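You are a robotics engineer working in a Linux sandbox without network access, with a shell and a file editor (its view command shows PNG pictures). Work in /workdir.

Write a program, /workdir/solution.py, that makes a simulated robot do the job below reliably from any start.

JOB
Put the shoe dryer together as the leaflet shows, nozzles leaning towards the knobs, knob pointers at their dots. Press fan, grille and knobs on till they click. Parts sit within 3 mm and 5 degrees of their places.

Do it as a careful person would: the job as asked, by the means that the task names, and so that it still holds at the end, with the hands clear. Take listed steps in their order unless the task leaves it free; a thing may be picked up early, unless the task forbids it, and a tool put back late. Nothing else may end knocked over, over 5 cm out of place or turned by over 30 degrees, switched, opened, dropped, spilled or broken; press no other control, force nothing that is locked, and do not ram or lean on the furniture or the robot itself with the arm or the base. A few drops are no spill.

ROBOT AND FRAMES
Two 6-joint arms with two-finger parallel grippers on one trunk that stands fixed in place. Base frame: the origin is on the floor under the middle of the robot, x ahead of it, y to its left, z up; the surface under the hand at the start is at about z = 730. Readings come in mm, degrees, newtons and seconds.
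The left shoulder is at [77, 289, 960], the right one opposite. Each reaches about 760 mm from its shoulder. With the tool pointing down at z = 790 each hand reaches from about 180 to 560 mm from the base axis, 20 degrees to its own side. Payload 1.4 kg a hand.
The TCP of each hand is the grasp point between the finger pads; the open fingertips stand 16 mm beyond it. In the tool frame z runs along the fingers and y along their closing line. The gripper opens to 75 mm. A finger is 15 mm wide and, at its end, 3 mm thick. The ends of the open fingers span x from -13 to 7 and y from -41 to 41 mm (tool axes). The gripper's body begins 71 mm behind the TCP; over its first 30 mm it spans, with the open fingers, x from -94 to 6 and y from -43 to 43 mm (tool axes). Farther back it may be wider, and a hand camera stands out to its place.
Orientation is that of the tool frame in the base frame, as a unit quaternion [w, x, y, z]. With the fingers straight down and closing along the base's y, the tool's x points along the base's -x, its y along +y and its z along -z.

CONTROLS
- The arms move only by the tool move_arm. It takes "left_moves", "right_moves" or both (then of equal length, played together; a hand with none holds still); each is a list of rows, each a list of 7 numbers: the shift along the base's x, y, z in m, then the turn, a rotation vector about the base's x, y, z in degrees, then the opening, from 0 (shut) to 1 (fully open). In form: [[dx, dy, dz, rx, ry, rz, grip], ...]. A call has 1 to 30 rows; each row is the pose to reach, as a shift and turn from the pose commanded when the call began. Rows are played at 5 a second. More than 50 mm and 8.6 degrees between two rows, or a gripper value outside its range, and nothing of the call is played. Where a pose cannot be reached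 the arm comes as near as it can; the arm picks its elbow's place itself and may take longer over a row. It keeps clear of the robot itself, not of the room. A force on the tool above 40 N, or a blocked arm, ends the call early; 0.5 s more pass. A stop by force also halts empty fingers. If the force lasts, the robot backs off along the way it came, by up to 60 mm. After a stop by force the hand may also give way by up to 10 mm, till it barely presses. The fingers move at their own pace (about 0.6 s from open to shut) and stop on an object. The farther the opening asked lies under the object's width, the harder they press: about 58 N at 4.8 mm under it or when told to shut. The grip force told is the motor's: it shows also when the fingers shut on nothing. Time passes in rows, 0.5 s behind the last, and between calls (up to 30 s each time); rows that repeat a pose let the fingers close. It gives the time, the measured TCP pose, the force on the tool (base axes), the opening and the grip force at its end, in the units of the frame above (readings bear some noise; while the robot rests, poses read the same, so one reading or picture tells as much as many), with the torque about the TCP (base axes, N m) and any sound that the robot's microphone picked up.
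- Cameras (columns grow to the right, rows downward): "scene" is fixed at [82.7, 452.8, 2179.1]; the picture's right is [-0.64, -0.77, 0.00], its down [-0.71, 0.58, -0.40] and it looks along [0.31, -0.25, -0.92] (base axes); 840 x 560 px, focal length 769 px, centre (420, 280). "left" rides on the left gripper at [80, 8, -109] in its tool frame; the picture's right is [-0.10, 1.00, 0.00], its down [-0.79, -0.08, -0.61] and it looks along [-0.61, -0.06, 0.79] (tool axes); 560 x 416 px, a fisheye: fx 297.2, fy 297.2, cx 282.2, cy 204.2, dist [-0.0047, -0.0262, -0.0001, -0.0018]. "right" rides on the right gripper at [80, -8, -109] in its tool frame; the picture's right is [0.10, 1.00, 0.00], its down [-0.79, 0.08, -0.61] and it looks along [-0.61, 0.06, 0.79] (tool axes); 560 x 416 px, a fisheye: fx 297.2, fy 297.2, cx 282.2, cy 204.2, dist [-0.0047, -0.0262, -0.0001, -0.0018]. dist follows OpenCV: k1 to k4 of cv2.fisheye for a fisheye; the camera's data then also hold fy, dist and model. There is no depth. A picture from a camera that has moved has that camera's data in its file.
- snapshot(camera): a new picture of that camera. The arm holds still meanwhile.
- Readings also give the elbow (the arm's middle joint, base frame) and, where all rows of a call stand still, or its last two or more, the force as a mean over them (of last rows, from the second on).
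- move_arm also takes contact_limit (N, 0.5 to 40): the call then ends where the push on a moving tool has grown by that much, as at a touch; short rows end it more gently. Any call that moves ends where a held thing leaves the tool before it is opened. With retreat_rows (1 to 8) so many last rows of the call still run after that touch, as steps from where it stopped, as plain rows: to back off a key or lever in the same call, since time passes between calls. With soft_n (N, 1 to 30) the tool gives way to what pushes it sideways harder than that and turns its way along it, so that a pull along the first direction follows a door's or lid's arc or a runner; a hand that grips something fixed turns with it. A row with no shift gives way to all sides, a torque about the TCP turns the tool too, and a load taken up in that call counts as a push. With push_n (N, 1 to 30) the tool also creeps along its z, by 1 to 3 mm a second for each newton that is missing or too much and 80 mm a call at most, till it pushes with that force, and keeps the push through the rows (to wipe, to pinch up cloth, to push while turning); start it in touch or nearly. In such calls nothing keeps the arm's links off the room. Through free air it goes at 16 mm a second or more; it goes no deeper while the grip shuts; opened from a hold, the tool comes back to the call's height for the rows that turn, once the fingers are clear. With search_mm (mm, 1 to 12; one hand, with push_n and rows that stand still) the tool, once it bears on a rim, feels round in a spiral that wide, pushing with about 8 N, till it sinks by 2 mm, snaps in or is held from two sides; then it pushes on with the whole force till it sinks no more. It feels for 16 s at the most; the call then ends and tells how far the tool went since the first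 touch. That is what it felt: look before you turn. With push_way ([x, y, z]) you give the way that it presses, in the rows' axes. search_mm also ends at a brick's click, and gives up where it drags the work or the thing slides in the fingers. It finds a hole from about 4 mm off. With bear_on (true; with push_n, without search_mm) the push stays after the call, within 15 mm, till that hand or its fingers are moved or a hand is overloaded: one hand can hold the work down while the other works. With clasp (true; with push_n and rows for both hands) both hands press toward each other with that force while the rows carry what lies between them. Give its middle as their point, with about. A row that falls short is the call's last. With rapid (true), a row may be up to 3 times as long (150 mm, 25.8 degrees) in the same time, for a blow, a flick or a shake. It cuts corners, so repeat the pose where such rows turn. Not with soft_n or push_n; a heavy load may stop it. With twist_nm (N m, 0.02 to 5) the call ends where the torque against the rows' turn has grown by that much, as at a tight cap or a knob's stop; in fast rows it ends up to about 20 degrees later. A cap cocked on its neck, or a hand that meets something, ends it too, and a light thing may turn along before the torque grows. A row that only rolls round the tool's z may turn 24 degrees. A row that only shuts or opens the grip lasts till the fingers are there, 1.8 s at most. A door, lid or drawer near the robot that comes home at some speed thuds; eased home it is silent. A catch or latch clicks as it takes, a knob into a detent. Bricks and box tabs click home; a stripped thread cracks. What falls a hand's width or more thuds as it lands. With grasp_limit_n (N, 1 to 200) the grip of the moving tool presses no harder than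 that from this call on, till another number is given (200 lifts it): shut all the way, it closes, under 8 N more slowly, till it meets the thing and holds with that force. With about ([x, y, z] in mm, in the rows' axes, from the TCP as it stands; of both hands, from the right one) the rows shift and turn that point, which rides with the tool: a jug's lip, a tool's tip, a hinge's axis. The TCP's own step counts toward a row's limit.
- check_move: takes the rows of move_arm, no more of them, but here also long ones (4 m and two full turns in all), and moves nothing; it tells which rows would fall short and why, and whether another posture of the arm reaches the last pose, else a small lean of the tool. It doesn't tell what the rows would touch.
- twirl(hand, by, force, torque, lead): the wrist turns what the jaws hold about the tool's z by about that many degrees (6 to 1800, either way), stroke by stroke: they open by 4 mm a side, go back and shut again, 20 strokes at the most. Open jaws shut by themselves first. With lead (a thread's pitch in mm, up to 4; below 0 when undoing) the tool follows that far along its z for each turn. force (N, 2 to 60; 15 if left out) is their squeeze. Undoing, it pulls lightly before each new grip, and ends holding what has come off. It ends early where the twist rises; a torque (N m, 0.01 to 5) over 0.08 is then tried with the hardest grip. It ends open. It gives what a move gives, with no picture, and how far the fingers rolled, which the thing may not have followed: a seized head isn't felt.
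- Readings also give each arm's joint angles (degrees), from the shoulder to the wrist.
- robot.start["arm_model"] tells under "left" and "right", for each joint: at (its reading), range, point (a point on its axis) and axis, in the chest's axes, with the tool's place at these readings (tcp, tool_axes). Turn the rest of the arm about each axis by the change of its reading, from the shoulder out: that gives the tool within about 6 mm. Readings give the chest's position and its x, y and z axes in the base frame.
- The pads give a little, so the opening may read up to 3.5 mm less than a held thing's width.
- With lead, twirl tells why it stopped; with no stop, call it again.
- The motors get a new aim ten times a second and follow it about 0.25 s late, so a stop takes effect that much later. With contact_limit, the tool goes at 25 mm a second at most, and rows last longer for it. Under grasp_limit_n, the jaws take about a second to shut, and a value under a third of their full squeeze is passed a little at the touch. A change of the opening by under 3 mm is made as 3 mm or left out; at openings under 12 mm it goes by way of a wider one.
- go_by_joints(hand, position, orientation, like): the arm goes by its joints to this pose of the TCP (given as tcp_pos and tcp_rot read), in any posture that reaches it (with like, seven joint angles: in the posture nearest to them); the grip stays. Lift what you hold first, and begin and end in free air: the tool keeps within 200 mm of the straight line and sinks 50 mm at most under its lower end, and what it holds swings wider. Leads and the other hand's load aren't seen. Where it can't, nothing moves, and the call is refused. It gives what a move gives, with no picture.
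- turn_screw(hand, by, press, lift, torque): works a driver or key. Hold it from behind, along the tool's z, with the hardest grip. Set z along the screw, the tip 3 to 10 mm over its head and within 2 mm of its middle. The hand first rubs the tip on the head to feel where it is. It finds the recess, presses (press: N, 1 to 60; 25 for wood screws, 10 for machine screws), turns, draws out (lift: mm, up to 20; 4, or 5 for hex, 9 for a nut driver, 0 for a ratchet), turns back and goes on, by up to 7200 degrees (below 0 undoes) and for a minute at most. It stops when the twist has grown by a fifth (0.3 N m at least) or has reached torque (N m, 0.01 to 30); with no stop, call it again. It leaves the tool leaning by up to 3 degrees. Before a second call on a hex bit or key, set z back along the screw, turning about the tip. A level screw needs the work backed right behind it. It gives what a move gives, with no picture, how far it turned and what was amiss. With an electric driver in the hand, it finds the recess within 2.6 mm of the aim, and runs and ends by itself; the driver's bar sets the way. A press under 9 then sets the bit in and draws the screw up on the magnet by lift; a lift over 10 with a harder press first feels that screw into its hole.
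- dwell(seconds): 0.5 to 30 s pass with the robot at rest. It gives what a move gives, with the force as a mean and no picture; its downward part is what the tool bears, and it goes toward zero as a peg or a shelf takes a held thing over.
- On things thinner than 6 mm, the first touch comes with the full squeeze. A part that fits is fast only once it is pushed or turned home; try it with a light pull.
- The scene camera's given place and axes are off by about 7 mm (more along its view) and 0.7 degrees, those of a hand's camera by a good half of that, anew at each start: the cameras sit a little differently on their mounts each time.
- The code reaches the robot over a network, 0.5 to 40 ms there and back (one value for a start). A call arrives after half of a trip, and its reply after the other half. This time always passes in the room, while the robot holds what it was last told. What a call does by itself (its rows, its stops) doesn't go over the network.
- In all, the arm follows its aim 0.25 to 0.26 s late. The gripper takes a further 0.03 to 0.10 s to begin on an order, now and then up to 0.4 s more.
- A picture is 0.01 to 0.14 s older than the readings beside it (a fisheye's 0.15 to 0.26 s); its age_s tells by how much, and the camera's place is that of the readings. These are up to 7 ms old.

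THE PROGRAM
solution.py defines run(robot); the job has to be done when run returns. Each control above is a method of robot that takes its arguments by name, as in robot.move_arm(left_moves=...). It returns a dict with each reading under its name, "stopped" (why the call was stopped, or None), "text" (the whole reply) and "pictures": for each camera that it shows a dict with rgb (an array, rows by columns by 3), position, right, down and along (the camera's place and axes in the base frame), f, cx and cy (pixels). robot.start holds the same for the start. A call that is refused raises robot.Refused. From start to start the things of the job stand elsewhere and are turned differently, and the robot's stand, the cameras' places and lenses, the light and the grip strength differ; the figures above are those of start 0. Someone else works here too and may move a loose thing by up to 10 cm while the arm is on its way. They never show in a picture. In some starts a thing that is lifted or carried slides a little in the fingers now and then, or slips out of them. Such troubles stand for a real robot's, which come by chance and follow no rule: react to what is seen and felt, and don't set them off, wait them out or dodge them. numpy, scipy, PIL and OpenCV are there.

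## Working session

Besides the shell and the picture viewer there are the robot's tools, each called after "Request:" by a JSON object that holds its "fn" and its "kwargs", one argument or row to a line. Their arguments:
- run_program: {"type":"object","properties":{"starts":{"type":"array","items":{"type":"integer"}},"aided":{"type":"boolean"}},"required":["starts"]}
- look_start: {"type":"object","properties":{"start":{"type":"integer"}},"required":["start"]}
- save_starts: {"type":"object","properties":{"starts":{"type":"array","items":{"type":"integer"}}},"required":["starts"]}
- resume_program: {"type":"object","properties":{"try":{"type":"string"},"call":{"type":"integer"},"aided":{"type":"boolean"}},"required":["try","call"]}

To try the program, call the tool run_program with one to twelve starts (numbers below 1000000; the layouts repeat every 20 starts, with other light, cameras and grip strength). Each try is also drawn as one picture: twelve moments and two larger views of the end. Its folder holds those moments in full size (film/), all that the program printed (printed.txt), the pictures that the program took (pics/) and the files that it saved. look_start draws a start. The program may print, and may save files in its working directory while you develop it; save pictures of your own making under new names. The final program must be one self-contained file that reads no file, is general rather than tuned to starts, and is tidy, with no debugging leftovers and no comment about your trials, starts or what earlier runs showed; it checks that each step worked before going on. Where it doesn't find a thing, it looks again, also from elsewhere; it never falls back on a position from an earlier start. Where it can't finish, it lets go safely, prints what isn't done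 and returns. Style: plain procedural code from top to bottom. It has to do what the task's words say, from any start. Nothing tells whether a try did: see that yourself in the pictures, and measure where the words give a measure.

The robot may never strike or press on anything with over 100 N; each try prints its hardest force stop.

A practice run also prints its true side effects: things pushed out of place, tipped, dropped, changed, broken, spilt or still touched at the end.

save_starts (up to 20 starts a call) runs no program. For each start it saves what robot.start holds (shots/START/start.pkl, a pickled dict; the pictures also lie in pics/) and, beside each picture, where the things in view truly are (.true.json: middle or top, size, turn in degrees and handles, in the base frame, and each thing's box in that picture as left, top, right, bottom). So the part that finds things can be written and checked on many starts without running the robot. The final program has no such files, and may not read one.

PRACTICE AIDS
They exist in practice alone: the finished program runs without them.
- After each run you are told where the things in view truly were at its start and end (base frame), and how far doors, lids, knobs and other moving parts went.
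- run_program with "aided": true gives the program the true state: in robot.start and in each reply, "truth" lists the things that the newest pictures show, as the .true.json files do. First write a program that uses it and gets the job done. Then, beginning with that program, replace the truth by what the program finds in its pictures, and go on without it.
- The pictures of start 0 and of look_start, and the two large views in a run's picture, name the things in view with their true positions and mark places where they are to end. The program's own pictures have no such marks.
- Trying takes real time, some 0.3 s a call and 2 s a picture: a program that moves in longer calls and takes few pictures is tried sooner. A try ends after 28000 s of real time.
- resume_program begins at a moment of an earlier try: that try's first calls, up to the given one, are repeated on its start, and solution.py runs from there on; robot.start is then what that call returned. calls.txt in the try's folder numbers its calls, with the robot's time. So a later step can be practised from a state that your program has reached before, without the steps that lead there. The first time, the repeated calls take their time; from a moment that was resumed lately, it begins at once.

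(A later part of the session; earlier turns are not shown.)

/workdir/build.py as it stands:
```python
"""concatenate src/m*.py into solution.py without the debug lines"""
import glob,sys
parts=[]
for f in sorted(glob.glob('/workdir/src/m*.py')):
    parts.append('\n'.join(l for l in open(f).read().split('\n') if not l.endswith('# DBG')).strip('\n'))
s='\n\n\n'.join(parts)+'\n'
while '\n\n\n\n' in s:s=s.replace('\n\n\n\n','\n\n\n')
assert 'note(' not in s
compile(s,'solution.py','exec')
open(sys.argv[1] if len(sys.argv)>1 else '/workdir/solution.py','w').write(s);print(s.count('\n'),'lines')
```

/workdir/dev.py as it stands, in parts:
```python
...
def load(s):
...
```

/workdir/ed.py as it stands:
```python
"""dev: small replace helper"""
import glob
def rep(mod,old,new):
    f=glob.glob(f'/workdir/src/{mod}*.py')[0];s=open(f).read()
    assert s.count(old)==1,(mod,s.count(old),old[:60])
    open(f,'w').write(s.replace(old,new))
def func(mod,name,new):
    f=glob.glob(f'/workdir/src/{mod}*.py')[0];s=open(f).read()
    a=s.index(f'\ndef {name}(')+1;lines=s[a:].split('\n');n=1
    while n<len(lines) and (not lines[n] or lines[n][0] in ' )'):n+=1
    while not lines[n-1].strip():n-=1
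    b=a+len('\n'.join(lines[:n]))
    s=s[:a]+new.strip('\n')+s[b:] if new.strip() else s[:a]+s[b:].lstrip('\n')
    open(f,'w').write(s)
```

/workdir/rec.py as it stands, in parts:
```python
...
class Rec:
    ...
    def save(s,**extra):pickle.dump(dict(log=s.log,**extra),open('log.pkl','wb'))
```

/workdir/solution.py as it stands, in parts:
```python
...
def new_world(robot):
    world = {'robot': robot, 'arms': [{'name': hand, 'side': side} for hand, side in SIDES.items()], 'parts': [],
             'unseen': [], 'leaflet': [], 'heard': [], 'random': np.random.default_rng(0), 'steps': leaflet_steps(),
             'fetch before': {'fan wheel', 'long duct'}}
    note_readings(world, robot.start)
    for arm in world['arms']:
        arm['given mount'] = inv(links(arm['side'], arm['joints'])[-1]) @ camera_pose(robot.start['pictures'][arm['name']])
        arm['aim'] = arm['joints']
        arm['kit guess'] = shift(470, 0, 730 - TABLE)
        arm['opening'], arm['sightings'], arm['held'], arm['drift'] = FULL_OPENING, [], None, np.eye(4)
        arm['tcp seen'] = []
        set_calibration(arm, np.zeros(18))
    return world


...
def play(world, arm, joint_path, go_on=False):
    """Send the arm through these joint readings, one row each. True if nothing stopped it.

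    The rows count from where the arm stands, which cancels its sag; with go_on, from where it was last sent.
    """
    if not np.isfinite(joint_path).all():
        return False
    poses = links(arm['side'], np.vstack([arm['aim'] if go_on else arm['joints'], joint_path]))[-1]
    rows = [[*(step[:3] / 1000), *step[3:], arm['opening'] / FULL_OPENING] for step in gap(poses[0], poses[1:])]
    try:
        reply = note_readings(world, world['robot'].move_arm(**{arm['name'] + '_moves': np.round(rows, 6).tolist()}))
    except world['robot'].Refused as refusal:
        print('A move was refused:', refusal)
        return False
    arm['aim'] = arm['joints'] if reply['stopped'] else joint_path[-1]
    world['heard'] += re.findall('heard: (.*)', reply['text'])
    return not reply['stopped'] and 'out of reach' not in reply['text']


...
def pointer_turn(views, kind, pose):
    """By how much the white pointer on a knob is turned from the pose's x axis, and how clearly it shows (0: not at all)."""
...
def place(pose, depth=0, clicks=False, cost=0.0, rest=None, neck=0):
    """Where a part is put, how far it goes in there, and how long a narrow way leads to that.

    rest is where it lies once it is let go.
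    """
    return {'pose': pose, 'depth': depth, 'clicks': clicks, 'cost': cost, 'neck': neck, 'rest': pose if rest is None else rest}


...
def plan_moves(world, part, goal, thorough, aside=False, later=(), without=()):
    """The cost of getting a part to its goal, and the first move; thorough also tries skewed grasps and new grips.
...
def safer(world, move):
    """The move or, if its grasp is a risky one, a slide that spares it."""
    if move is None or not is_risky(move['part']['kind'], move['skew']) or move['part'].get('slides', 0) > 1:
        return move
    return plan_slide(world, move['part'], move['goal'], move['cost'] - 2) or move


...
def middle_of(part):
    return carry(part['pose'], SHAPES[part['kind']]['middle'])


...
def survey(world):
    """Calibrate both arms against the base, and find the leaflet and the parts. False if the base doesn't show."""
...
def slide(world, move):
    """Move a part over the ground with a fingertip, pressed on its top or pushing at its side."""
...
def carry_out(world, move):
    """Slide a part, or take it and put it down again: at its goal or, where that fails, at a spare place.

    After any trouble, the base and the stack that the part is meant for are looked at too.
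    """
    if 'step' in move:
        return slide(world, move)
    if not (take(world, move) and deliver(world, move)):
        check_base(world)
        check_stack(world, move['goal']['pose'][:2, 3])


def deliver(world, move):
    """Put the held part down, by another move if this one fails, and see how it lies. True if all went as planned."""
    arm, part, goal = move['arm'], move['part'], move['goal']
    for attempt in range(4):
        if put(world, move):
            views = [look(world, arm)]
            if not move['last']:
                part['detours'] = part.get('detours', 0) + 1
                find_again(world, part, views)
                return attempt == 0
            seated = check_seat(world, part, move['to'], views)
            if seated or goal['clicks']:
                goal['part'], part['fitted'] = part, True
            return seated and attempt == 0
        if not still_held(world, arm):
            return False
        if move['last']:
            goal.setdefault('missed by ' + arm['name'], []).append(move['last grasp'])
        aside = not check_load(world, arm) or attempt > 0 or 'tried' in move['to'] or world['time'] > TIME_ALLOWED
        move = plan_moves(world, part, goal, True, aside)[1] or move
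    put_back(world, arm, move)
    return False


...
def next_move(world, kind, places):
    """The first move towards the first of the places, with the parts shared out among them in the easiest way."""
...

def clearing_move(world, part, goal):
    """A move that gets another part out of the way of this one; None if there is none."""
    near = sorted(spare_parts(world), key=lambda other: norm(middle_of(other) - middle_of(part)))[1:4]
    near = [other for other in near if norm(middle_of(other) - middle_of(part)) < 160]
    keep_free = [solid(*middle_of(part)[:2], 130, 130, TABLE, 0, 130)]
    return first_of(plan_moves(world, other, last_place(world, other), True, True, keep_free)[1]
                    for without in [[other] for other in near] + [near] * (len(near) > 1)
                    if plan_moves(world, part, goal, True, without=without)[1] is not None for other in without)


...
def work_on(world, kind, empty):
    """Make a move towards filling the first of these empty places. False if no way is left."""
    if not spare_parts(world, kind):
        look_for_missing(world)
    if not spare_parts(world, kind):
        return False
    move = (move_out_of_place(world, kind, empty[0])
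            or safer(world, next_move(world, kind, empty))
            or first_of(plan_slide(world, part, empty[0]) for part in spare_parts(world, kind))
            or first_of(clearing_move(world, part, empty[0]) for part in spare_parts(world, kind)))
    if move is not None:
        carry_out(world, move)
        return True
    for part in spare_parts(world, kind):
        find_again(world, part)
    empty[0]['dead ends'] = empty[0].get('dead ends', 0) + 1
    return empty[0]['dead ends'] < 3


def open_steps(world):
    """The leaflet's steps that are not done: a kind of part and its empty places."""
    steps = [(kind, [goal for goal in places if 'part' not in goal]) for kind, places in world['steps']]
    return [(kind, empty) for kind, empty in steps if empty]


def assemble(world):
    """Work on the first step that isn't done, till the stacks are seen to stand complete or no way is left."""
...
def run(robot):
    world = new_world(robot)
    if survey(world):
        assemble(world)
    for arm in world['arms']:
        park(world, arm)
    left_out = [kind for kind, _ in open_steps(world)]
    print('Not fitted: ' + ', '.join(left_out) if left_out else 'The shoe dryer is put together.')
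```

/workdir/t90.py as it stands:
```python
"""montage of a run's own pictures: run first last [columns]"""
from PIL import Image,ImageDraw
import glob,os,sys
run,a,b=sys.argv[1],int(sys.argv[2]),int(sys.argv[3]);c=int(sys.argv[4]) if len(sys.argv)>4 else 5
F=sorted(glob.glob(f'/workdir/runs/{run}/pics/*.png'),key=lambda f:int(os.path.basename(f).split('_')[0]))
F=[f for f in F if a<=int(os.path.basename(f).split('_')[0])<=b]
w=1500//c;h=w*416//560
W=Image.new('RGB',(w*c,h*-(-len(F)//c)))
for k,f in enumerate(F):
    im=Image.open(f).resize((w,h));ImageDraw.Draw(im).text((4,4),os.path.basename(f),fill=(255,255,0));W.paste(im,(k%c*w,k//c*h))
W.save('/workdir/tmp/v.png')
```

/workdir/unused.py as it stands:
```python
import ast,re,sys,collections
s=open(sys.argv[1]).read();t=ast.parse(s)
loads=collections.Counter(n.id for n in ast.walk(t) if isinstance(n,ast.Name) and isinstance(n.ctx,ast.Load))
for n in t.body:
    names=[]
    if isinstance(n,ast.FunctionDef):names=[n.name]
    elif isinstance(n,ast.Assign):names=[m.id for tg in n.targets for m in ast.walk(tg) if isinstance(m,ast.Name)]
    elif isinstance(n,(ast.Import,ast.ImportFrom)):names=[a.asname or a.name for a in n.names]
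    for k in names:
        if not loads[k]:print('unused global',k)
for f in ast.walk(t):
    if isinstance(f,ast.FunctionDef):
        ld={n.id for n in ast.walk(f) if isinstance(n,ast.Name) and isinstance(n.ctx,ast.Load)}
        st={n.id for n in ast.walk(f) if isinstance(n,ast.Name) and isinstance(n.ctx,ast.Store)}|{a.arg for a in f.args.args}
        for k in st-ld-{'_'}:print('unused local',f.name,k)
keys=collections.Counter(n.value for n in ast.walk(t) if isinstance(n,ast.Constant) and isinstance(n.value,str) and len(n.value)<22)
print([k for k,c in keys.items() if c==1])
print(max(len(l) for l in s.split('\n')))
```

```bash
cd /workdir; ls runs/042_start136/pics | grep png | sort -n | tail -32 | tr '\n' ' '; python3 t90.py 042_start136 100 300 6; sed -n 2011,2079p solution.py; sed -n 2260,2340p solution.py
```

```text
097_right.png 099_right.png 102_right.png 107_left.png 109_left.png 114_right.png 118_right.png 124_right.png 126_right.png 132_right.png 140_right.png 142_right.png 144_right.png 148_right.png 156_right.png 159_right.png 166_right.png 173_right.png 182_right.png 187_right.png 196_right.png 204_right.png 210_right.png 216_right.png 229_right.png 246_right.png 248_right.png 266_right.png 268_right.png 275_right.png 279_left.png 282_right.png def match_load(world, arm, view, in_hand, may_slip):
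    """The finding of the held part, about as it is thought to sit in the hand or, with may_slip, farther from that."""
    kind, tool = arm['held']['kind'], view['pose'] @ inv(arm['mount'])
    expected, pivot = tool @ in_hand, shift(*SHAPES[kind]['middle'])
    lever = np.eye(6)
    lever[:3, 3:] = np.radians(np.cross(np.eye(3), (in_hand @ pivot - PAD)[:3, 3])).T
    lever = np.kron(np.eye(2), tool[:3, :3]) @ lever
    scatter = lever @ np.diag(arm['play'] ** 2 + may_slip * SLIPPING ** 2) @ lever.T
    sight = unit((expected @ pivot - view['pose'])[:3, 3])
    scatter[:3, :3] += ACROSS_SIGHT ** 2 * (np.eye(3) - np.outer(sight, sight))
    count, reaches = (14, (9, 7, 5, 4, 3, 2, 1.5)) if may_slip else (4, (6, 4, 3, 2, 1.5))
    steps = np.vstack([np.zeros(6), world['random'].multivariate_normal(np.zeros(6), scatter, count)])
    tried = [match([view], kind, nudge(expected @ pivot, step) @ inv(pivot), screens_of(world, arm['held']), reaches,
                   inv(scatter), expected) for step in steps]
    for finding in tried:
        step = gap(expected @ pivot, finding['pose'] @ pivot)
        finding['quality'] -= 0.012 * step @ inv(scatter) @ step
    return best_of(tried)


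def check_load(world, arm):
    """Look at the part in the fingers and refine how it is held, allowing for a slip, or for one that only seemed so.

    False if the part isn't made out.
    """
    view, part = look(world, arm), arm['held']
    tool = view['pose'] @ inv(arm['mount'])
    best = best_of([match_load(world, arm, view, hold, False) for hold in [arm['in hand']] + arm['other holds']])
    swings = range(-120, 121, 20) if best['fit'] < 0.14 and not is_over_base(part, 30) else [0]
    slipped = [match_load(world, arm, view, PAD @ rot(Y, turn) @ inv(PAD) @ arm['in hand'], True) for turn in swings]
    slipped = best_of([dict(finding, quality=finding['quality'] - 0.08 * (turn != 0)) for finding, turn in zip(slipped, swings)])
    if slipped['quality'] > max(1.2 * best['quality'] + 0.1, 0.3):
        best, arm['other holds'] = slipped, arm['other holds'] or [arm['in hand']]
    if best['fit'] > 0.15:
        part['pose'] = best['pose']
        arm['in hand'] = inv(tool) @ (read_marks([view], part, 0.5) if part['kind'].endswith('knob') else part)['pose']
    return best['fit'] > 0.11


def is_off(part, pose, mm=2.5, degrees=4):
    """Whether the part is away from this pose, but for turns that leave it the same."""
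    error = gap(pose @ shift(*SHAPES[part['kind']]['middle']), part['pose'] @ shift(*SHAPES[part['kind']]['middle']))
    period = SHAPES[part['kind']]['period']
    ahead = inv(pose) @ part['pose']
    twist = (np.degrees(np.arctan2(ahead[Y, X], ahead[X, X])) + period / 2) % period - period / 2
    return norm(error[:3]) > mm or max(angle_between(ahead[:3, Z], UP), abs(twist)) > degrees


def check_seat(world, part, goal, views):
    """Whether the views, or more from other sides, show the part at home in its place."""
    kind, screens = part['kind'], screens_of(world, part)
    for count, enough, lead in ((0, 0.5, 0.05), (2, 0.42, 0), (2, 0.35, -0.03)):
        views = views + (views_of_part(world, part, count, views) if count else [])
        home = match(views, kind, goal['pose'], screens, prior=spread((1, 1, 2.5), 1.5))
        rivals = [match(views, kind, shift(*world['random'].normal(0, 4, 2), z) @ goal['pose'], screens, (8, 6, 4, 3, 2, 1.5),
                        spread(6, 4), shift(z=z) @ goal['pose']) for z in np.arange(4, goal['depth'] + 3, 3.0)]
        rivals = [rival for rival in rivals if is_off(rival, goal['pose'], 4, 8)]
        best = best_of([dict(home, quality=home['quality'] - lead)] + rivals)
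        if home['quality'] > enough and not is_off(best, goal['pose']):
            part['pose'] = goal['pose']
            return True
    part['pose'] = best['pose']
    if not look_closer(world, part, views):
        look_for_missing(world, middle_of(part))
        return False
    if not all(is_off(part, goal['pose'] @ flip) for flip in look_alikes(kind)):
        part['pose'] = goal['pose']
    return part['pose'] is goal['pose']

def correct_depth(arm, higher):
    """The held part was felt to be so much higher than thought: shift it along the line of sight, as no picture can."""
    sight = unit(carry(arm['in hand'], SHAPES[arm['held']['kind']]['middle']) - arm['mount'][:3, 3])
    rise = (tool_now(arm)[:3, :3] @ sight)[Z]
    if abs(rise) > 0.5:
        arm['in hand'] = shift(*sight * higher / rise) @ arm['in hand']


def insert(world, arm, spot):
    """Get the held part into its hole or onto its shaft. True if it went in."""
    for strokes in (10, 16, 17, 18, 19):
        if not hover(world, arm, spot):
            return False
        on_rim = shift(z=spot['depth'] - 1) @ spot['pose']
        bear(world, arm, on_rim, 0 * UP, -UP, 3 + spot['neck'] // 3)
        bear(world, arm, on_rim, -FEELING_FORCE * UP, -UP, 3)
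        if load_pose(arm)[Z, 3] > on_rim[Z, 3] - 4:
            look(world, arm)
        depths, spot['tried'] = feel_in(world, arm, spot, strokes), True
        sunk = has_sunk(depths) or depths[-1] > np.clip(spot['depth'] - 3, 3.5, 11)
        too_deep = depths[-1] > spot['depth'] + 7
        beside = too_deep or norm(gap(spot['pose'], load_pose(arm))[:2]) > leeway(spot, sunk)
        if arm['width'] > 5 and sunk and not beside:
            return True
        ease_off(world, arm)
        raised = shift(z=12 + spot['neck'] + max(depths[-1], 0)) @ tool_now(arm)
        if arm['width'] < 5 or not straight(world, arm, raised, 4) or too_deep:
            return False
        if not beside and not -1.5 < np.median(depths) < 4:
            correct_depth(arm, np.clip(np.median(depths), -6, 6))
    return False


def set_pointer(world, arm, spot):
    """Turn the knob on its shaft till the pointer shows at its dot. True if it does."""
    for _ in range(5):
        check_load(world, arm)
        error = gap(spot['pose'], load_pose(arm))[5]
        if arm['held']['pointer seen'] and abs(error) < 1.2:
            return True
        bear(world, arm, spot['pose'] @ rot(Z, -0.3 * np.sign(error)), -2 * UP, rows=3 + int(abs(error) / 5))
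    return False


def pressing_force(arm, spot, newtons):
    """A downward force, slanted just enough that the wrist's joints don't yield so far as to count as blocked."""
    joints = joints_near(arm, spot['pose'] @ inv(arm['in hand']))
    wrist = np.transpose([leaning(arm, joints, way, spot['pose'][:3, 3])[3:5] for way in np.eye(3)])
    yielding = -newtons * wrist[:, Z]
    sideways = np.linalg.lstsq(wrist[:, :2], np.clip(yielding, -9, 9) - yielding, rcond=None)[0]
    return np.append(sideways * min(0.33 * newtons / (norm(sideways) + 1e-9), 1), -newtons)


def press_home(world, arm, spot):
    """Press the held part down, harder and harder, till it clicks. True if it did."""
    for hardest in (26, 29, 31):
        for force in range(8, 41, 3):
            if 'snap' in world['heard'] or arm['force'][Z] > hardest - 1.5 or load_pose(arm)[Z, 3] < spot['pose'][Z, 3] - 12:
                break
            going = bear(world, arm, spot['pose'], pressing_force(arm, spot, force), -UP, 3)
            if not going:
                break
        bear(world, arm, spot['pose'], 0 * UP, rows=8)
        if 'snap' in world['heard']:
            return True
        grip_anew(world, arm, spot)
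        if arm['held']['kind'].endswith('knob') and not set_pointer(world, arm, spot):
            break
    return False


def grip_anew(world, arm, spot):
    """Loosen the fingers, so that the part rights itself in its place, and grip it there."""
    ease_off(world, arm)
    set_opening(world, arm, arm['width'] + 9)
    settle(world, arm, shift(z=1) @ spot['pose'] @ inv(arm['in hand']), within=0.8)
    set_opening(world, arm, 0)


def put(world, move):
    """Bring the held part to its place and let it go there. False if it is still in the fingers, or lost."""
```

View /workdir/tmp/v.png

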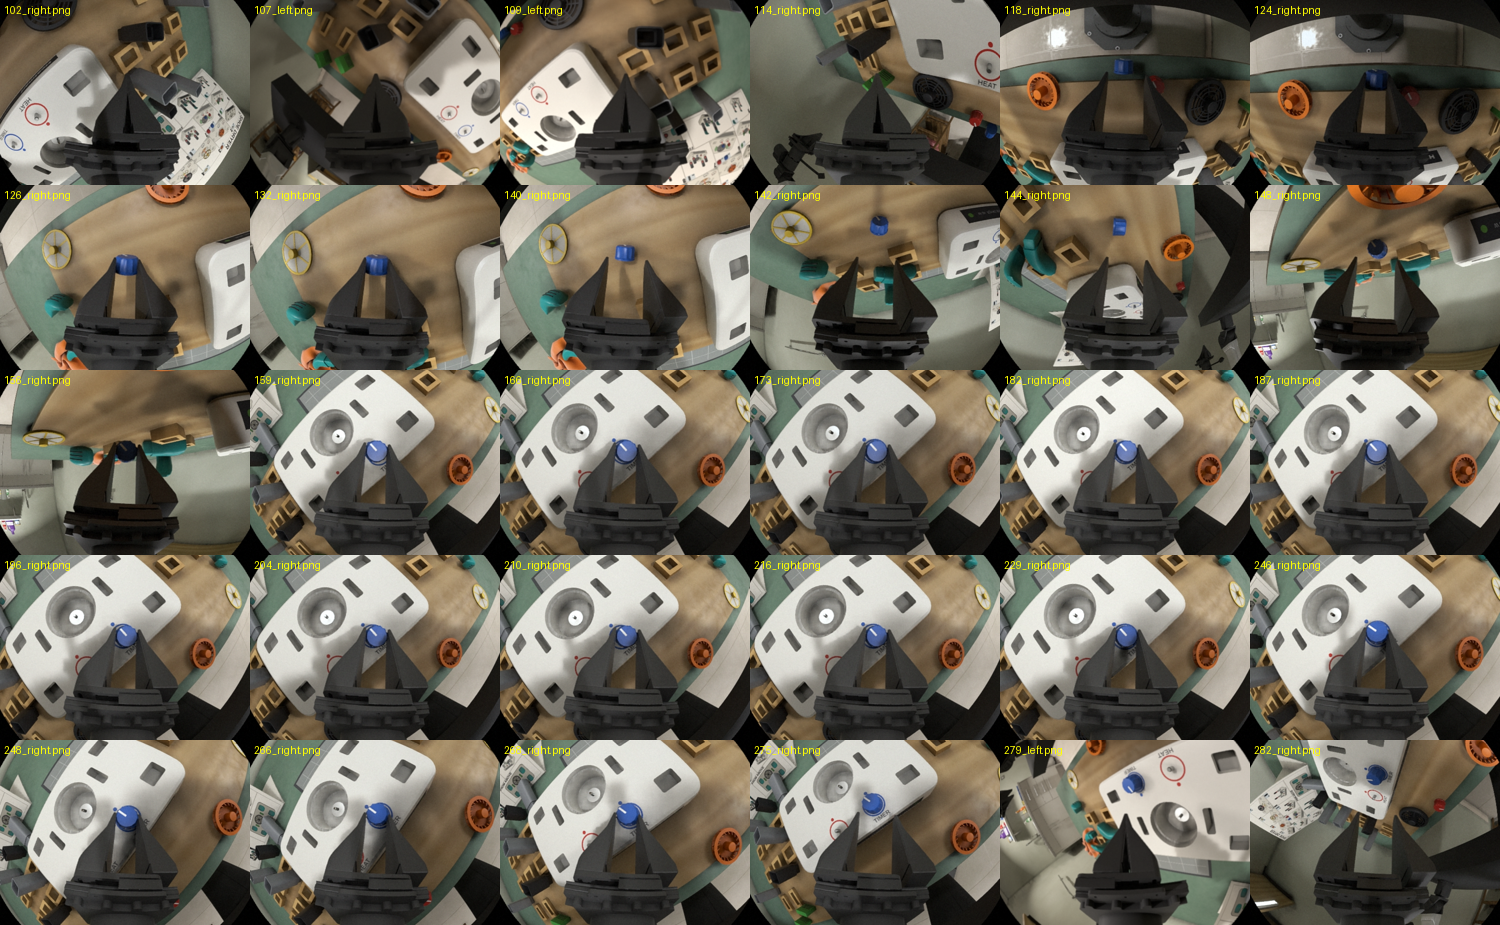

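```bash
cd /workdir; python3 - <<'E'
from PIL import Image,ImageDraw
import json,numpy as np
N=['159_right','166_right','173_right','182_right','187_right','196_right','204_right','210_right','216_right','229_right','246_right','248_right','266_right','268_right','275_right']
W=Image.new('RGB',(1600,960))
for k,f in enumerate(N):
    c=(282,172) if k<14 else (280,145)
    im=Image.open(f'runs/042_start136/pics/{f}.png').crop((c[0]-60,c[1]-60,c[0]+60,c[1]+60)).resize((320,320),Image.BICUBIC)
    ImageDraw.Draw(im).text((4,4),f,fill=(255,0,0));W.paste(im,(k%5*320,k//5*320))
    j=json.load(open(f'runs/042_start136/pics/{f}.json'));print(f,j['position'],np.round(j['along'],2),np.round(j['right'],2))
W.save('tmp/v2.png')
E
sed -n 150,248p runs/042_start136/calls.txt | tr '\n' ';' | sed 's/move_arm/m/g'; sed -n 2184,2241p solution.py
```

```text
159_right [377.1, 8.9, 988.5] [ 0.06  0.03 -1.  ] [-0.66 -0.75 -0.06]
166_right [375.1, 9.7, 970.0] [ 0.05  0.01 -1.  ] [-0.66 -0.75 -0.04]
173_right [374.7, 10.9, 968.8] [ 0.05  0.01 -1.  ] [-0.66 -0.75 -0.04]
182_right [377.1, 13.1, 979.0] [ 0.04 -0.01 -1.  ] [-0.66 -0.75 -0.02]
187_right [374.1, 7.8, 970.9] [ 0.07  0.03 -1.  ] [-0.65 -0.75 -0.07]
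196_right [387.5, 26.1, 968.9] [-0.03 -0.09 -1.  ] [-0.66 -0.74  0.09]
204_right [389.8, 28.9, 978.9] [-0.05 -0.11 -0.99] [-0.66 -0.74  0.11]
210_right [387.3, 25.5, 974.5] [-0.04 -0.1  -0.99] [-0.66 -0.74  0.1 ]
216_right [390.4, 28.3, 969.4] [-0.05 -0.1  -0.99] [-0.65 -0.75  0.11]
229_right [391.2, 23.4, 962.0] [-0.05 -0.07 -1.  ] [-0.66 -0.75  0.09]
246_right [370.1, 10.5, 958.7] [ 0.08  0.04 -1.  ] [-0.65 -0.75 -0.08]
248_right [356.9, 3.8, 957.0] [ 0.18  0.11 -0.98] [-0.79 -0.58 -0.21]
266_right [354.1, 3.9, 957.5] [ 0.2   0.12 -0.97] [-0.79 -0.57 -0.23]
268_right [359.1, -8.1, 955.3] [ 0.15  0.18 -0.97] [-0.56 -0.79 -0.23]
275_right [339.5, -1.6, 975.1] [ 0.13  0.15 -0.98] [-0.55 -0.81 -0.19]
150 328.8 s m;151 330.2 s m;152 331.7 s m;153 331.8 s snapshot;154 333.7 s m;155 335.2 s m;156 336.8 s m;157 338.3 s m;158 338.3 s snapshot;159 340.2 s m;160 341.8 s m;161 343.4 s m;162 345.0 s m;163 346.5 s m;164 347.6 s m;165 348.8 s m;166 348.8 s snapshot;167 350.4 s m;168 352.0 s m;169 353.5 s m;170 355.1 s m;171 356.6 s m;172 357.9 s m;173 359.5 s m;174 359.5 s snapshot;175 361.4 s m;176 363.0 s m;177 364.5 s m;178 366.1 s m;179 366.2 s snapshot;180 368.1 s m;181 369.6 s m;182 371.4 s m;183 372.5 s m;184 373.6 s m;185 373.7 s snapshot;186 375.3 s m;187 376.8 s m;188 378.4 s m;189 379.9 s m;190 381.4 s m;191 383.0 s m;192 384.5 s m;193 386.1 s m;194 387.8 s m;195 389.3 s m;196 390.9 s m;197 390.9 s snapshot;198 392.4 s m;199 393.5 s m;200 394.6 s m;201 395.8 s m;202 396.9 s m;203 398.2 s m;204 399.4 s m;205 401.6 s m;206 403.0 s m;207 404.1 s m;208 405.7 s m;209 407.2 s m;210 408.7 s m;211 410.3 s m;212 411.4 s m;213 411.4 s snapshot;214 413.3 s m;215 413.4 s snapshot;216 414.9 s m;217 416.0 s m;218 417.2 s m;219 418.3 s m;220 419.4 s m;221 420.6 s m;222 421.7 s m;223 422.9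 s m;224 425.0 s m;225 426.3 s m;226 427.5 s m;227 429.0 s m;228 430.5 s m;229 432.1 s m;230 433.6 s m;231 434.8 s m;232 434.8 s snapshot;233 436.9 s m;234 436.9 s snapshot;235 438.4 s m;236 440.5 s m;237 441.8 s m;238 443.0 s m;239 443.9 s m;240 445.6 s m;241 445.7 s snapshot;242 452.6 s m;243 456.9 s m;244 457.0 s snapshot;245 461.4 s m;246 466.8 s m;247 466.8 s snapshot;248 472.3 s m;def bear(world, arm, pose, force, heading=(0, 0, 0), rows=4):
    """Send the held part to a pose, leaning so that it bears there with this force (N).

    heading: the way that it is to move, against which the joints' friction is made up for.
    """
    tool = pose @ inv(arm['in hand'])
    joints = joints_near(arm, tool)
    ahead = np.clip((joints_near(arm, shift(*np.multiply(4, heading)) @ tool) - joints) / 0.3, -1, 1)
    aim = joints + leaning(arm, joints, force, pose[:3, 3]) + SLACK * ahead
    return play(world, arm, np.linspace(arm['aim'], aim, rows + 1)[1:], True) and arm['width'] > 5


def ease_off(world, arm):
    bear(world, arm, load_pose(arm), 0 * UP)


def has_sunk(depths):
    return depths[-1] > np.median(depths[:max(len(depths) // 3, 1)]) + ENTERED


def leeway(spot, sunk):
    """How far to the side a part may get and still be over its place; a stack of ducts leans along with a spigot in it."""
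    return ASTRAY * (2 if sunk and spot['depth'] == SPIGOT else 1)


def feel_in(world, arm, spot, strokes):
    """Slide and twist the held part to and fro on the rim till it sinks, and follow it down. Gives its depths."""
    rim, centre = spot['pose'][Z, 3] + spot['depth'], np.zeros(3)
    drag = FEELING_FORCE * (0.15 if spot['depth'] == SPIGOT else 0.3)
    depths, end, idle = [rim - load_pose(arm)[Z, 3]], np.zeros(3), 0
    most_twist = 0 if spot['clicks'] else np.clip(joint_room(arm, tool_now(arm)) - 1, 0, 4.5)
    while depths[-1] < spot['depth'] - 1.8 and len(depths) < strokes + 9:
        sunk = has_sunk(depths)
        if idle > (strokes if abs(depths[0]) < ENTERED and not sunk else 4):
            break
        angle = np.radians(204 * len(depths) + 7 * strokes)
        way = np.array([np.cos(angle), np.sin(angle), 0])
        follows = not idle and (sunk or depths[-1] > ENTERED)
        twist = (-1) ** len(depths) * np.clip(0.5 * len(depths) - 1.5, 0, most_twist)
        twist = np.clip(gap(spot['pose'], load_pose(arm))[5], -most_twist, most_twist) if sunk or follows else twist
        height = max(spot['depth'] - (depths[-1] + 6 if sunk or follows else depths[0] + 1), -1)
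        aim = shift(*centre[:2], height) @ nudge(spot['pose'], [0, 0, 0, 0, 0, twist])
        if follows:
            going = bear(world, arm, aim, -FEELING_FORCE * UP, -UP, 3)
        else:
            radius = 1.5 if sunk else min(2.05 + 0.15 * len(depths), 4.2)
            going = bear(world, arm, shift(*radius * way) @ aim, drag * way - FEELING_FORCE * UP, way, 5)
            last, end = end, gap(spot['pose'], load_pose(arm))[:3] * [1, 1, 0]
            if idle and not sunk:
                centre = np.clip(centre - 0.15 * (last + end), -3.5, 3.5)
                drag = np.clip(drag + 0.08 * (radius - (end - last) @ way / 2), 0, 0.5 * FEELING_FORCE)
        depths.append(rim - load_pose(arm)[Z, 3])
        idle = 0 if has_sunk(depths) and depths[-1] > max(depths[:-1]) + 0.8 else idle + 1
        if not going or norm(end) > leeway(spot, has_sunk(depths)):
            break
    return depths
```

View /workdir/tmp/v2.png

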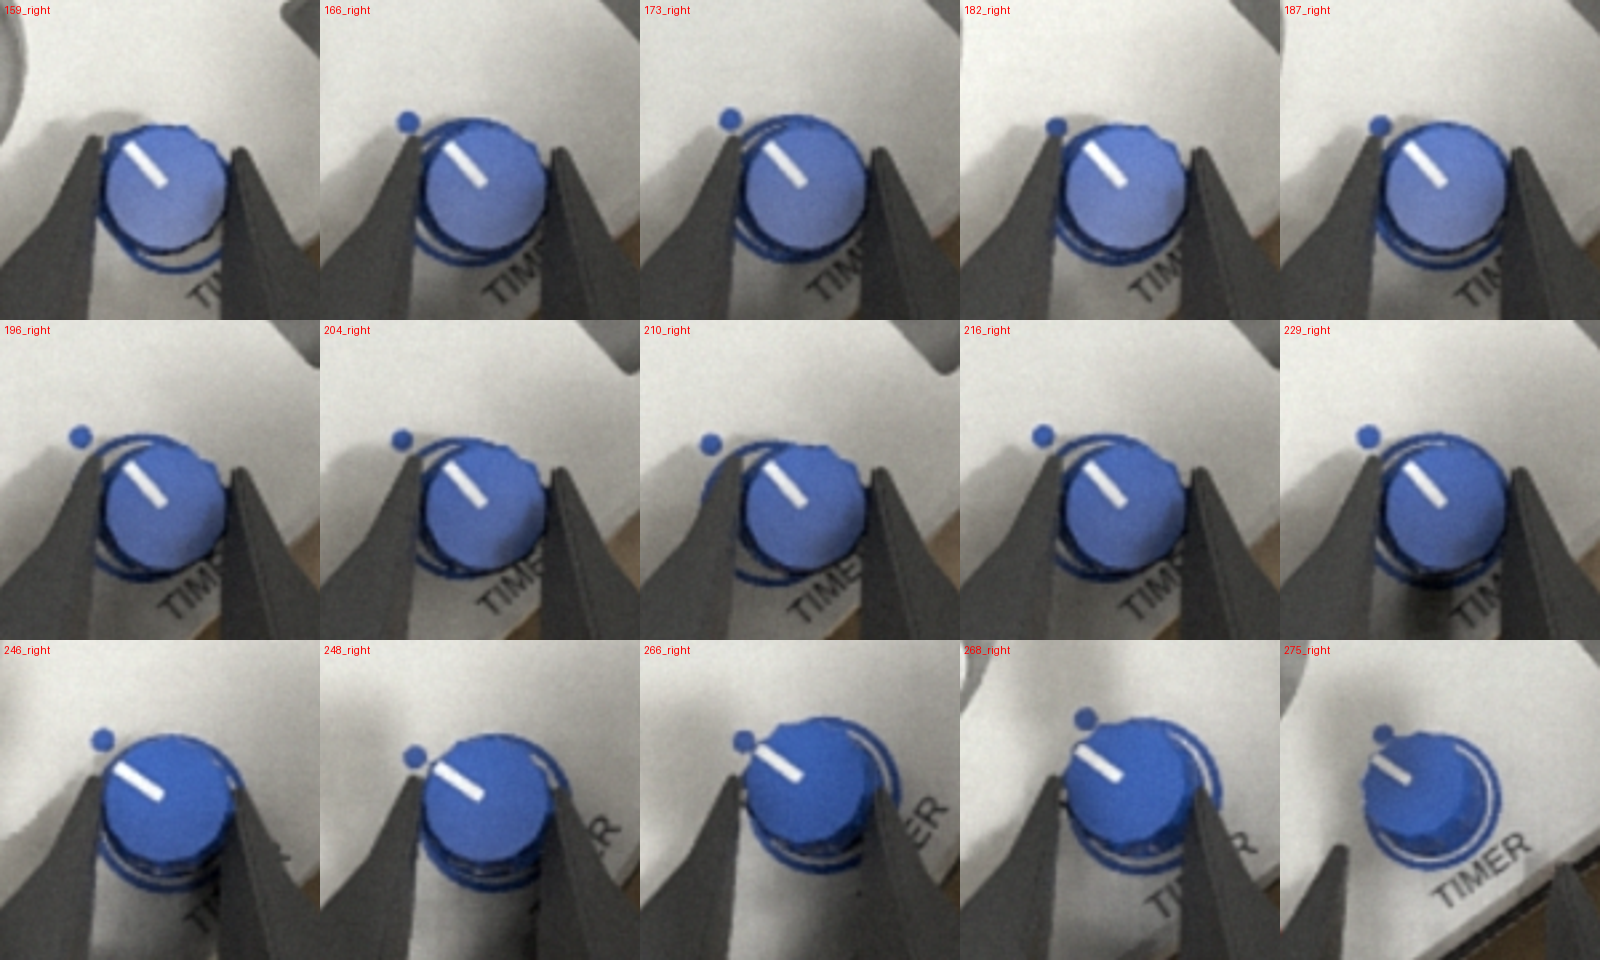

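```bash
cd /workdir; cat > tmp/e82.py <<'E'
from ed import *
rep('m11','''def clearing_move(''','''def upright_first(world, move):
    """The move or, if it would fit a lying knob straight away and so hold it crooked, one to a spare place."""
    part = move and move['part']
    if part and part['kind'].endswith('knob') and move['last'] and part['pose'][Z, Z] < 0.8 and part.get('detours', 0) < 5:
        return plan_moves(world, part, move['goal'], True, True)[1] or move
    return move


def clearing_move(''')
rep('m11',"or safer(world, next_move(world, kind, empty))","or safer(world, upright_first(world, next_move(world, kind, empty)))")
rep('m11',"""                goal['part'], part['fitted'] = part, True
""","""                goal['part'], part['fitted'] = part, True
            if part['kind'].endswith('knob') and abs(pointer_turn(views, part['kind'], goal['pose'])[0]) > 6:
                world['flaws'].append('the pointer of the ' + part['kind'] + ' is off its dot')
""")
rep('m11',"""    left_out = [kind for kind, _ in open_steps(world)]
    print('Not fitted: ' + ', '.join(left_out) if left_out else 'The shoe dryer is put together.')""","""    undone = world['flaws'] + ['a ' + kind + ' is not fitted' for kind, _ in open_steps(world)]
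    print('Not done: ' + '; '.join(undone) if undone else 'The shoe dryer is put together.')""")
rep('m04',"'fetch before': {'fan wheel', 'long duct'}}","'fetch before': {'fan wheel', 'long duct'}, 'flaws': []}")
E
PYTHONPATH=. python3 tmp/e82.py && python3 build.py && diff tmp/built_042.py solution.py; python3 unused.py solution.py | tail -1; cp solution.py tmp/built_043.py
python3 - <<'E'
s=open('solution.py').read()
old="""    if survey(world):
        assemble(world)
"""
assert s.count(old)==1
s=s.replace(old,"""    if survey(world):
        world['steps'] = [step for step in world['steps'] if step[0].endswith('knob')]
        assemble(world)
""")
old="""    if 'step' in move:
        return slide(world, move)
"""
assert s.count(old)==1
s=s.replace(old,"""    print(round(world['time']), move['part']['kind'], middle_of(move['part']).round(), move['part']['pose'][:3, 2].round(2), move['arm']['name'], move.get('cost'), move.get('skew'), move.get('last'), flush=True)
"""+old)
old="""            if seated or goal['clicks']:
"""
assert s.count(old)==1
s=s.replace(old,"""            print('pointer', pointer_turn(views, part['kind'], goal['pose']), seated)
"""+old)
open('solution.py','w').write(s)
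E
python3 -m py_compile solution.py
```

```text
2548 lines
430c430
<              'fetch before': {'fan wheel', 'long duct'}}
---
>              'fetch before': {'fan wheel', 'long duct'}, 'flaws': []}
2405a2406,2407
>             if part['kind'].endswith('knob') and abs(pointer_turn(views, part['kind'], goal['pose'])[0]) > 6:
>                 world['flaws'].append('the pointer of the ' + part['kind'] + ' is off its dot')
2443a2446,2453
> def upright_first(world, move):
>     """The move or, if it would fit a lying knob straight away and so hold it crooked, one to a spare place."""
>     part = move and move['part']
>     if part and part['kind'].endswith('knob') and move['last'] and part['pose'][Z, Z] < 0.8 and part.get('detours', 0) < 5:
>         return plan_moves(world, part, move['goal'], True, True)[1] or move
>     return move
> 
> 
2498c2508
<             or safer(world, next_move(world, kind, empty))
---
>             or safer(world, upright_first(world, next_move(world, kind, empty)))
2537,2538c2547,2548
<     left_out = [kind for kind, _ in open_steps(world)]
<     print('Not fitted: ' + ', '.join(left_out) if left_out else 'The shoe dryer is put together.')
---
>     undone = world['flaws'] + ['a ' + kind + ' is not fitted' for kind, _ in open_steps(world)]
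>     print('Not done: ' + '; '.join(undone) if undone else 'The shoe dryer is put together.')
133
```

Request:
{"fn": "run_program", "kwargs": {
  "starts": [136,116],
  "aided": true
}}

```text
start 136: the program ran to its end; ended at 534 s after 246 calls; force stops 0; side effects: none; picture: runs/043_start136/film.png
truly, at the start (base frame, mm): long duct middle [598.0, 339.0, 781.0], turned 12.0 degrees; dryer nozzle middle [533.0, -232.0, 784.0], turned -101.0 degrees; long duct middle [489.0, 231.0, 792.0], turned -90.0 degrees; dryer nozzle middle [528.0, -407.0, 751.0], turned 69.0 degrees; long duct middle [623.0, 197.0, 755.0], turned -93.0 degrees; dryer nozzle middle [491.0, -209.0, 760.0], turned -132.0 degrees; long duct middle [392.0, 406.0, 792.0], turned -103.0 degrees; dryer nozzle middle [384.0, -362.0, 757.0], turned 104.0 degrees; short duct middle [405.0, 259.0, 781.0], turned -117.0 degrees; charcoal cartridge middle [274.0, 344.0, 763.0], turned 142.0 degrees; short duct middle [610.0, 256.0, 769.0], turned -176.0 degrees; charcoal cartridge middle [304.0, 290.0, 763.0], turned -31.0 degrees; dust filter middle [280.0, -310.0, 748.0], turned 97.0 degrees; heat knob middle [260.0, 79.0, 750.0], turned 119.0 degrees; timer knob middle [232.0, 37.0, 742.0], turned 88.0 degrees; fan wheel middle [263.0, -94.0, 753.0], turned -71.0 degrees
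truly, at the end (base frame, mm): long duct middle [598.0, 339.0, 781.0], turned 12.0 degrees; dryer nozzle middle [533.0, -232.0, 784.0], turned -101.0 degrees; long duct middle [489.0, 231.0, 792.0], turned -90.0 degrees; dryer nozzle middle [528.0, -407.0, 751.0], turned 69.0 degrees; long duct middle [623.0, 197.0, 755.0], turned -93.0 degrees; dryer nozzle middle [491.0, -209.0, 760.0], turned -132.0 degrees; long duct middle [392.0, 406.0, 792.0], turned -103.0 degrees; dryer nozzle middle [384.0, -362.0, 757.0], turned 104.0 degrees; short duct middle [405.0, 259.0, 781.0], turned -117.0 degrees; charcoal cartridge middle [274.0, 344.0, 763.0], turned 142.0 degrees; short duct middle [610.0, 256.0, 769.0], turned -176.0 degrees; charcoal cartridge middle [304.0, 290.0, 763.0], turned -31.0 degrees; dust filter middle [280.0, -310.0, 748.0], turned 97.0 degrees; heat knob middle [392.0, 73.0, 808.0], turned -90.0 degrees; timer knob middle [392.0, 9.0, 808.0], turned -91.0 degrees; fan wheel middle [263.0, -94.0, 753.0], turned -71.0 degrees
201 heat knob [-189.   38.  -50.] [-0.   -0.04  1.  ] left 2.1568840382572865 0.0 True
pointer (np.float64(0.1656895840158692), np.float32(0.9702307)) True
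269 timer knob [-216.   -4.  -58.] [-1.    0.05  0.05] left 9.912408621646065 20.518284528683193 False
402 timer knob [-119. -154.  -46.] [0.4  0.91 0.08] left 5.3047872190494925 0.0 False
469 timer knob [-167.  359.  -48.] [-0.04 -0.02  1.  ] left 2.170549807194014 0.0 True
pointer (np.float64(-2.27362522005279), np.float32(0.79124856)) True
The shoe dryer is put together.

start 116: the program ran to its end; ended at 465 s after 235 calls; force stops 0; side effects: none; picture: runs/043_start116/film.png
truly, at the start (base frame, mm): long duct middle [598.0, 339.0, 781.0], turned 12.0 degrees; dryer nozzle middle [533.0, -232.0, 784.0], turned -101.0 degrees; long duct middle [489.0, 231.0, 792.0], turned -90.0 degrees; dryer nozzle middle [528.0, -407.0, 751.0], turned 69.0 degrees; long duct middle [623.0, 197.0, 755.0], turned -93.0 degrees; dryer nozzle middle [491.0, -209.0, 760.0], turned -132.0 degrees; long duct middle [392.0, 406.0, 792.0], turned -103.0 degrees; dryer nozzle middle [384.0, -362.0, 757.0], turned 104.0 degrees; short duct middle [405.0, 259.0, 781.0], turned -117.0 degrees; charcoal cartridge middle [274.0, 344.0, 763.0], turned 142.0 degrees; short duct middle [610.0, 256.0, 769.0], turned -176.0 degrees; charcoal cartridge middle [304.0, 290.0, 763.0], turned -31.0 degrees; dust filter middle [280.0, -310.0, 748.0], turned 97.0 degrees; heat knob middle [260.0, 79.0, 750.0], turned 119.0 degrees; timer knob middle [232.0, 37.0, 742.0], turned 88.0 degrees; fan wheel middle [263.0, -94.0, 753.0], turned -71.0 degrees
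truly, at the end (base frame, mm): long duct middle [598.0, 339.0, 781.0], turned 12.0 degrees; dryer nozzle middle [533.0, -232.0, 784.0], turned -101.0 degrees; long duct middle [489.0, 231.0, 792.0], turned -90.0 degrees; dryer nozzle middle [528.0, -407.0, 751.0], turned 69.0 degrees; long duct middle [623.0, 197.0, 755.0], turned -93.0 degrees; dryer nozzle middle [491.0, -209.0, 760.0], turned -132.0 degrees; long duct middle [392.0, 406.0, 792.0], turned -103.0 degrees; dryer nozzle middle [384.0, -362.0, 757.0], turned 104.0 degrees; short duct middle [405.0, 259.0, 781.0], turned -117.0 degrees; charcoal cartridge middle [274.0, 344.0, 763.0], turned 142.0 degrees; short duct middle [610.0, 256.0, 769.0], turned -176.0 degrees; charcoal cartridge middle [304.0, 290.0, 763.0], turned -31.0 degrees; dust filter middle [280.0, -310.0, 748.0], turned 97.0 degrees; heat knob middle [392.0, 73.0, 808.0], turned -90.0 degrees; timer knob middle [392.0, 9.0, 808.0], turned -89.0 degrees; fan wheel middle [263.0, -94.0, 753.0], turned -71.0 degrees
139 heat knob [-189.   38.  -50.] [ 0.01 -0.01  1.  ] left 2.136733571848673 0.0 True
pointer (np.float64(0.3695545051927926), np.float32(0.65954775)) True
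232 timer knob [-216.   -4.  -58.] [-1.    0.06  0.06] right 8.976837397353098 20.518284528683193 False
288 timer knob [ -82. -288.  -46.] [-0.76 -0.65  0.06] right 5.19036687240691 0.0 False
348 timer knob [ -82. -288.  -45.] [-0.75 -0.66  0.09] right 5.146539645810385 0.0 False
406 timer knob [-147. -243.  -50.] [-0.03 -0.01  1.  ] right 2.15669283163448 0.0 True
pointer (np.float64(0.9277046904180728), np.float32(0.7366506)) True
The shoe dryer is put together.
```

```bash
cd /workdir; cp tmp/built_043.py solution.py
```

```text
(no output)
```

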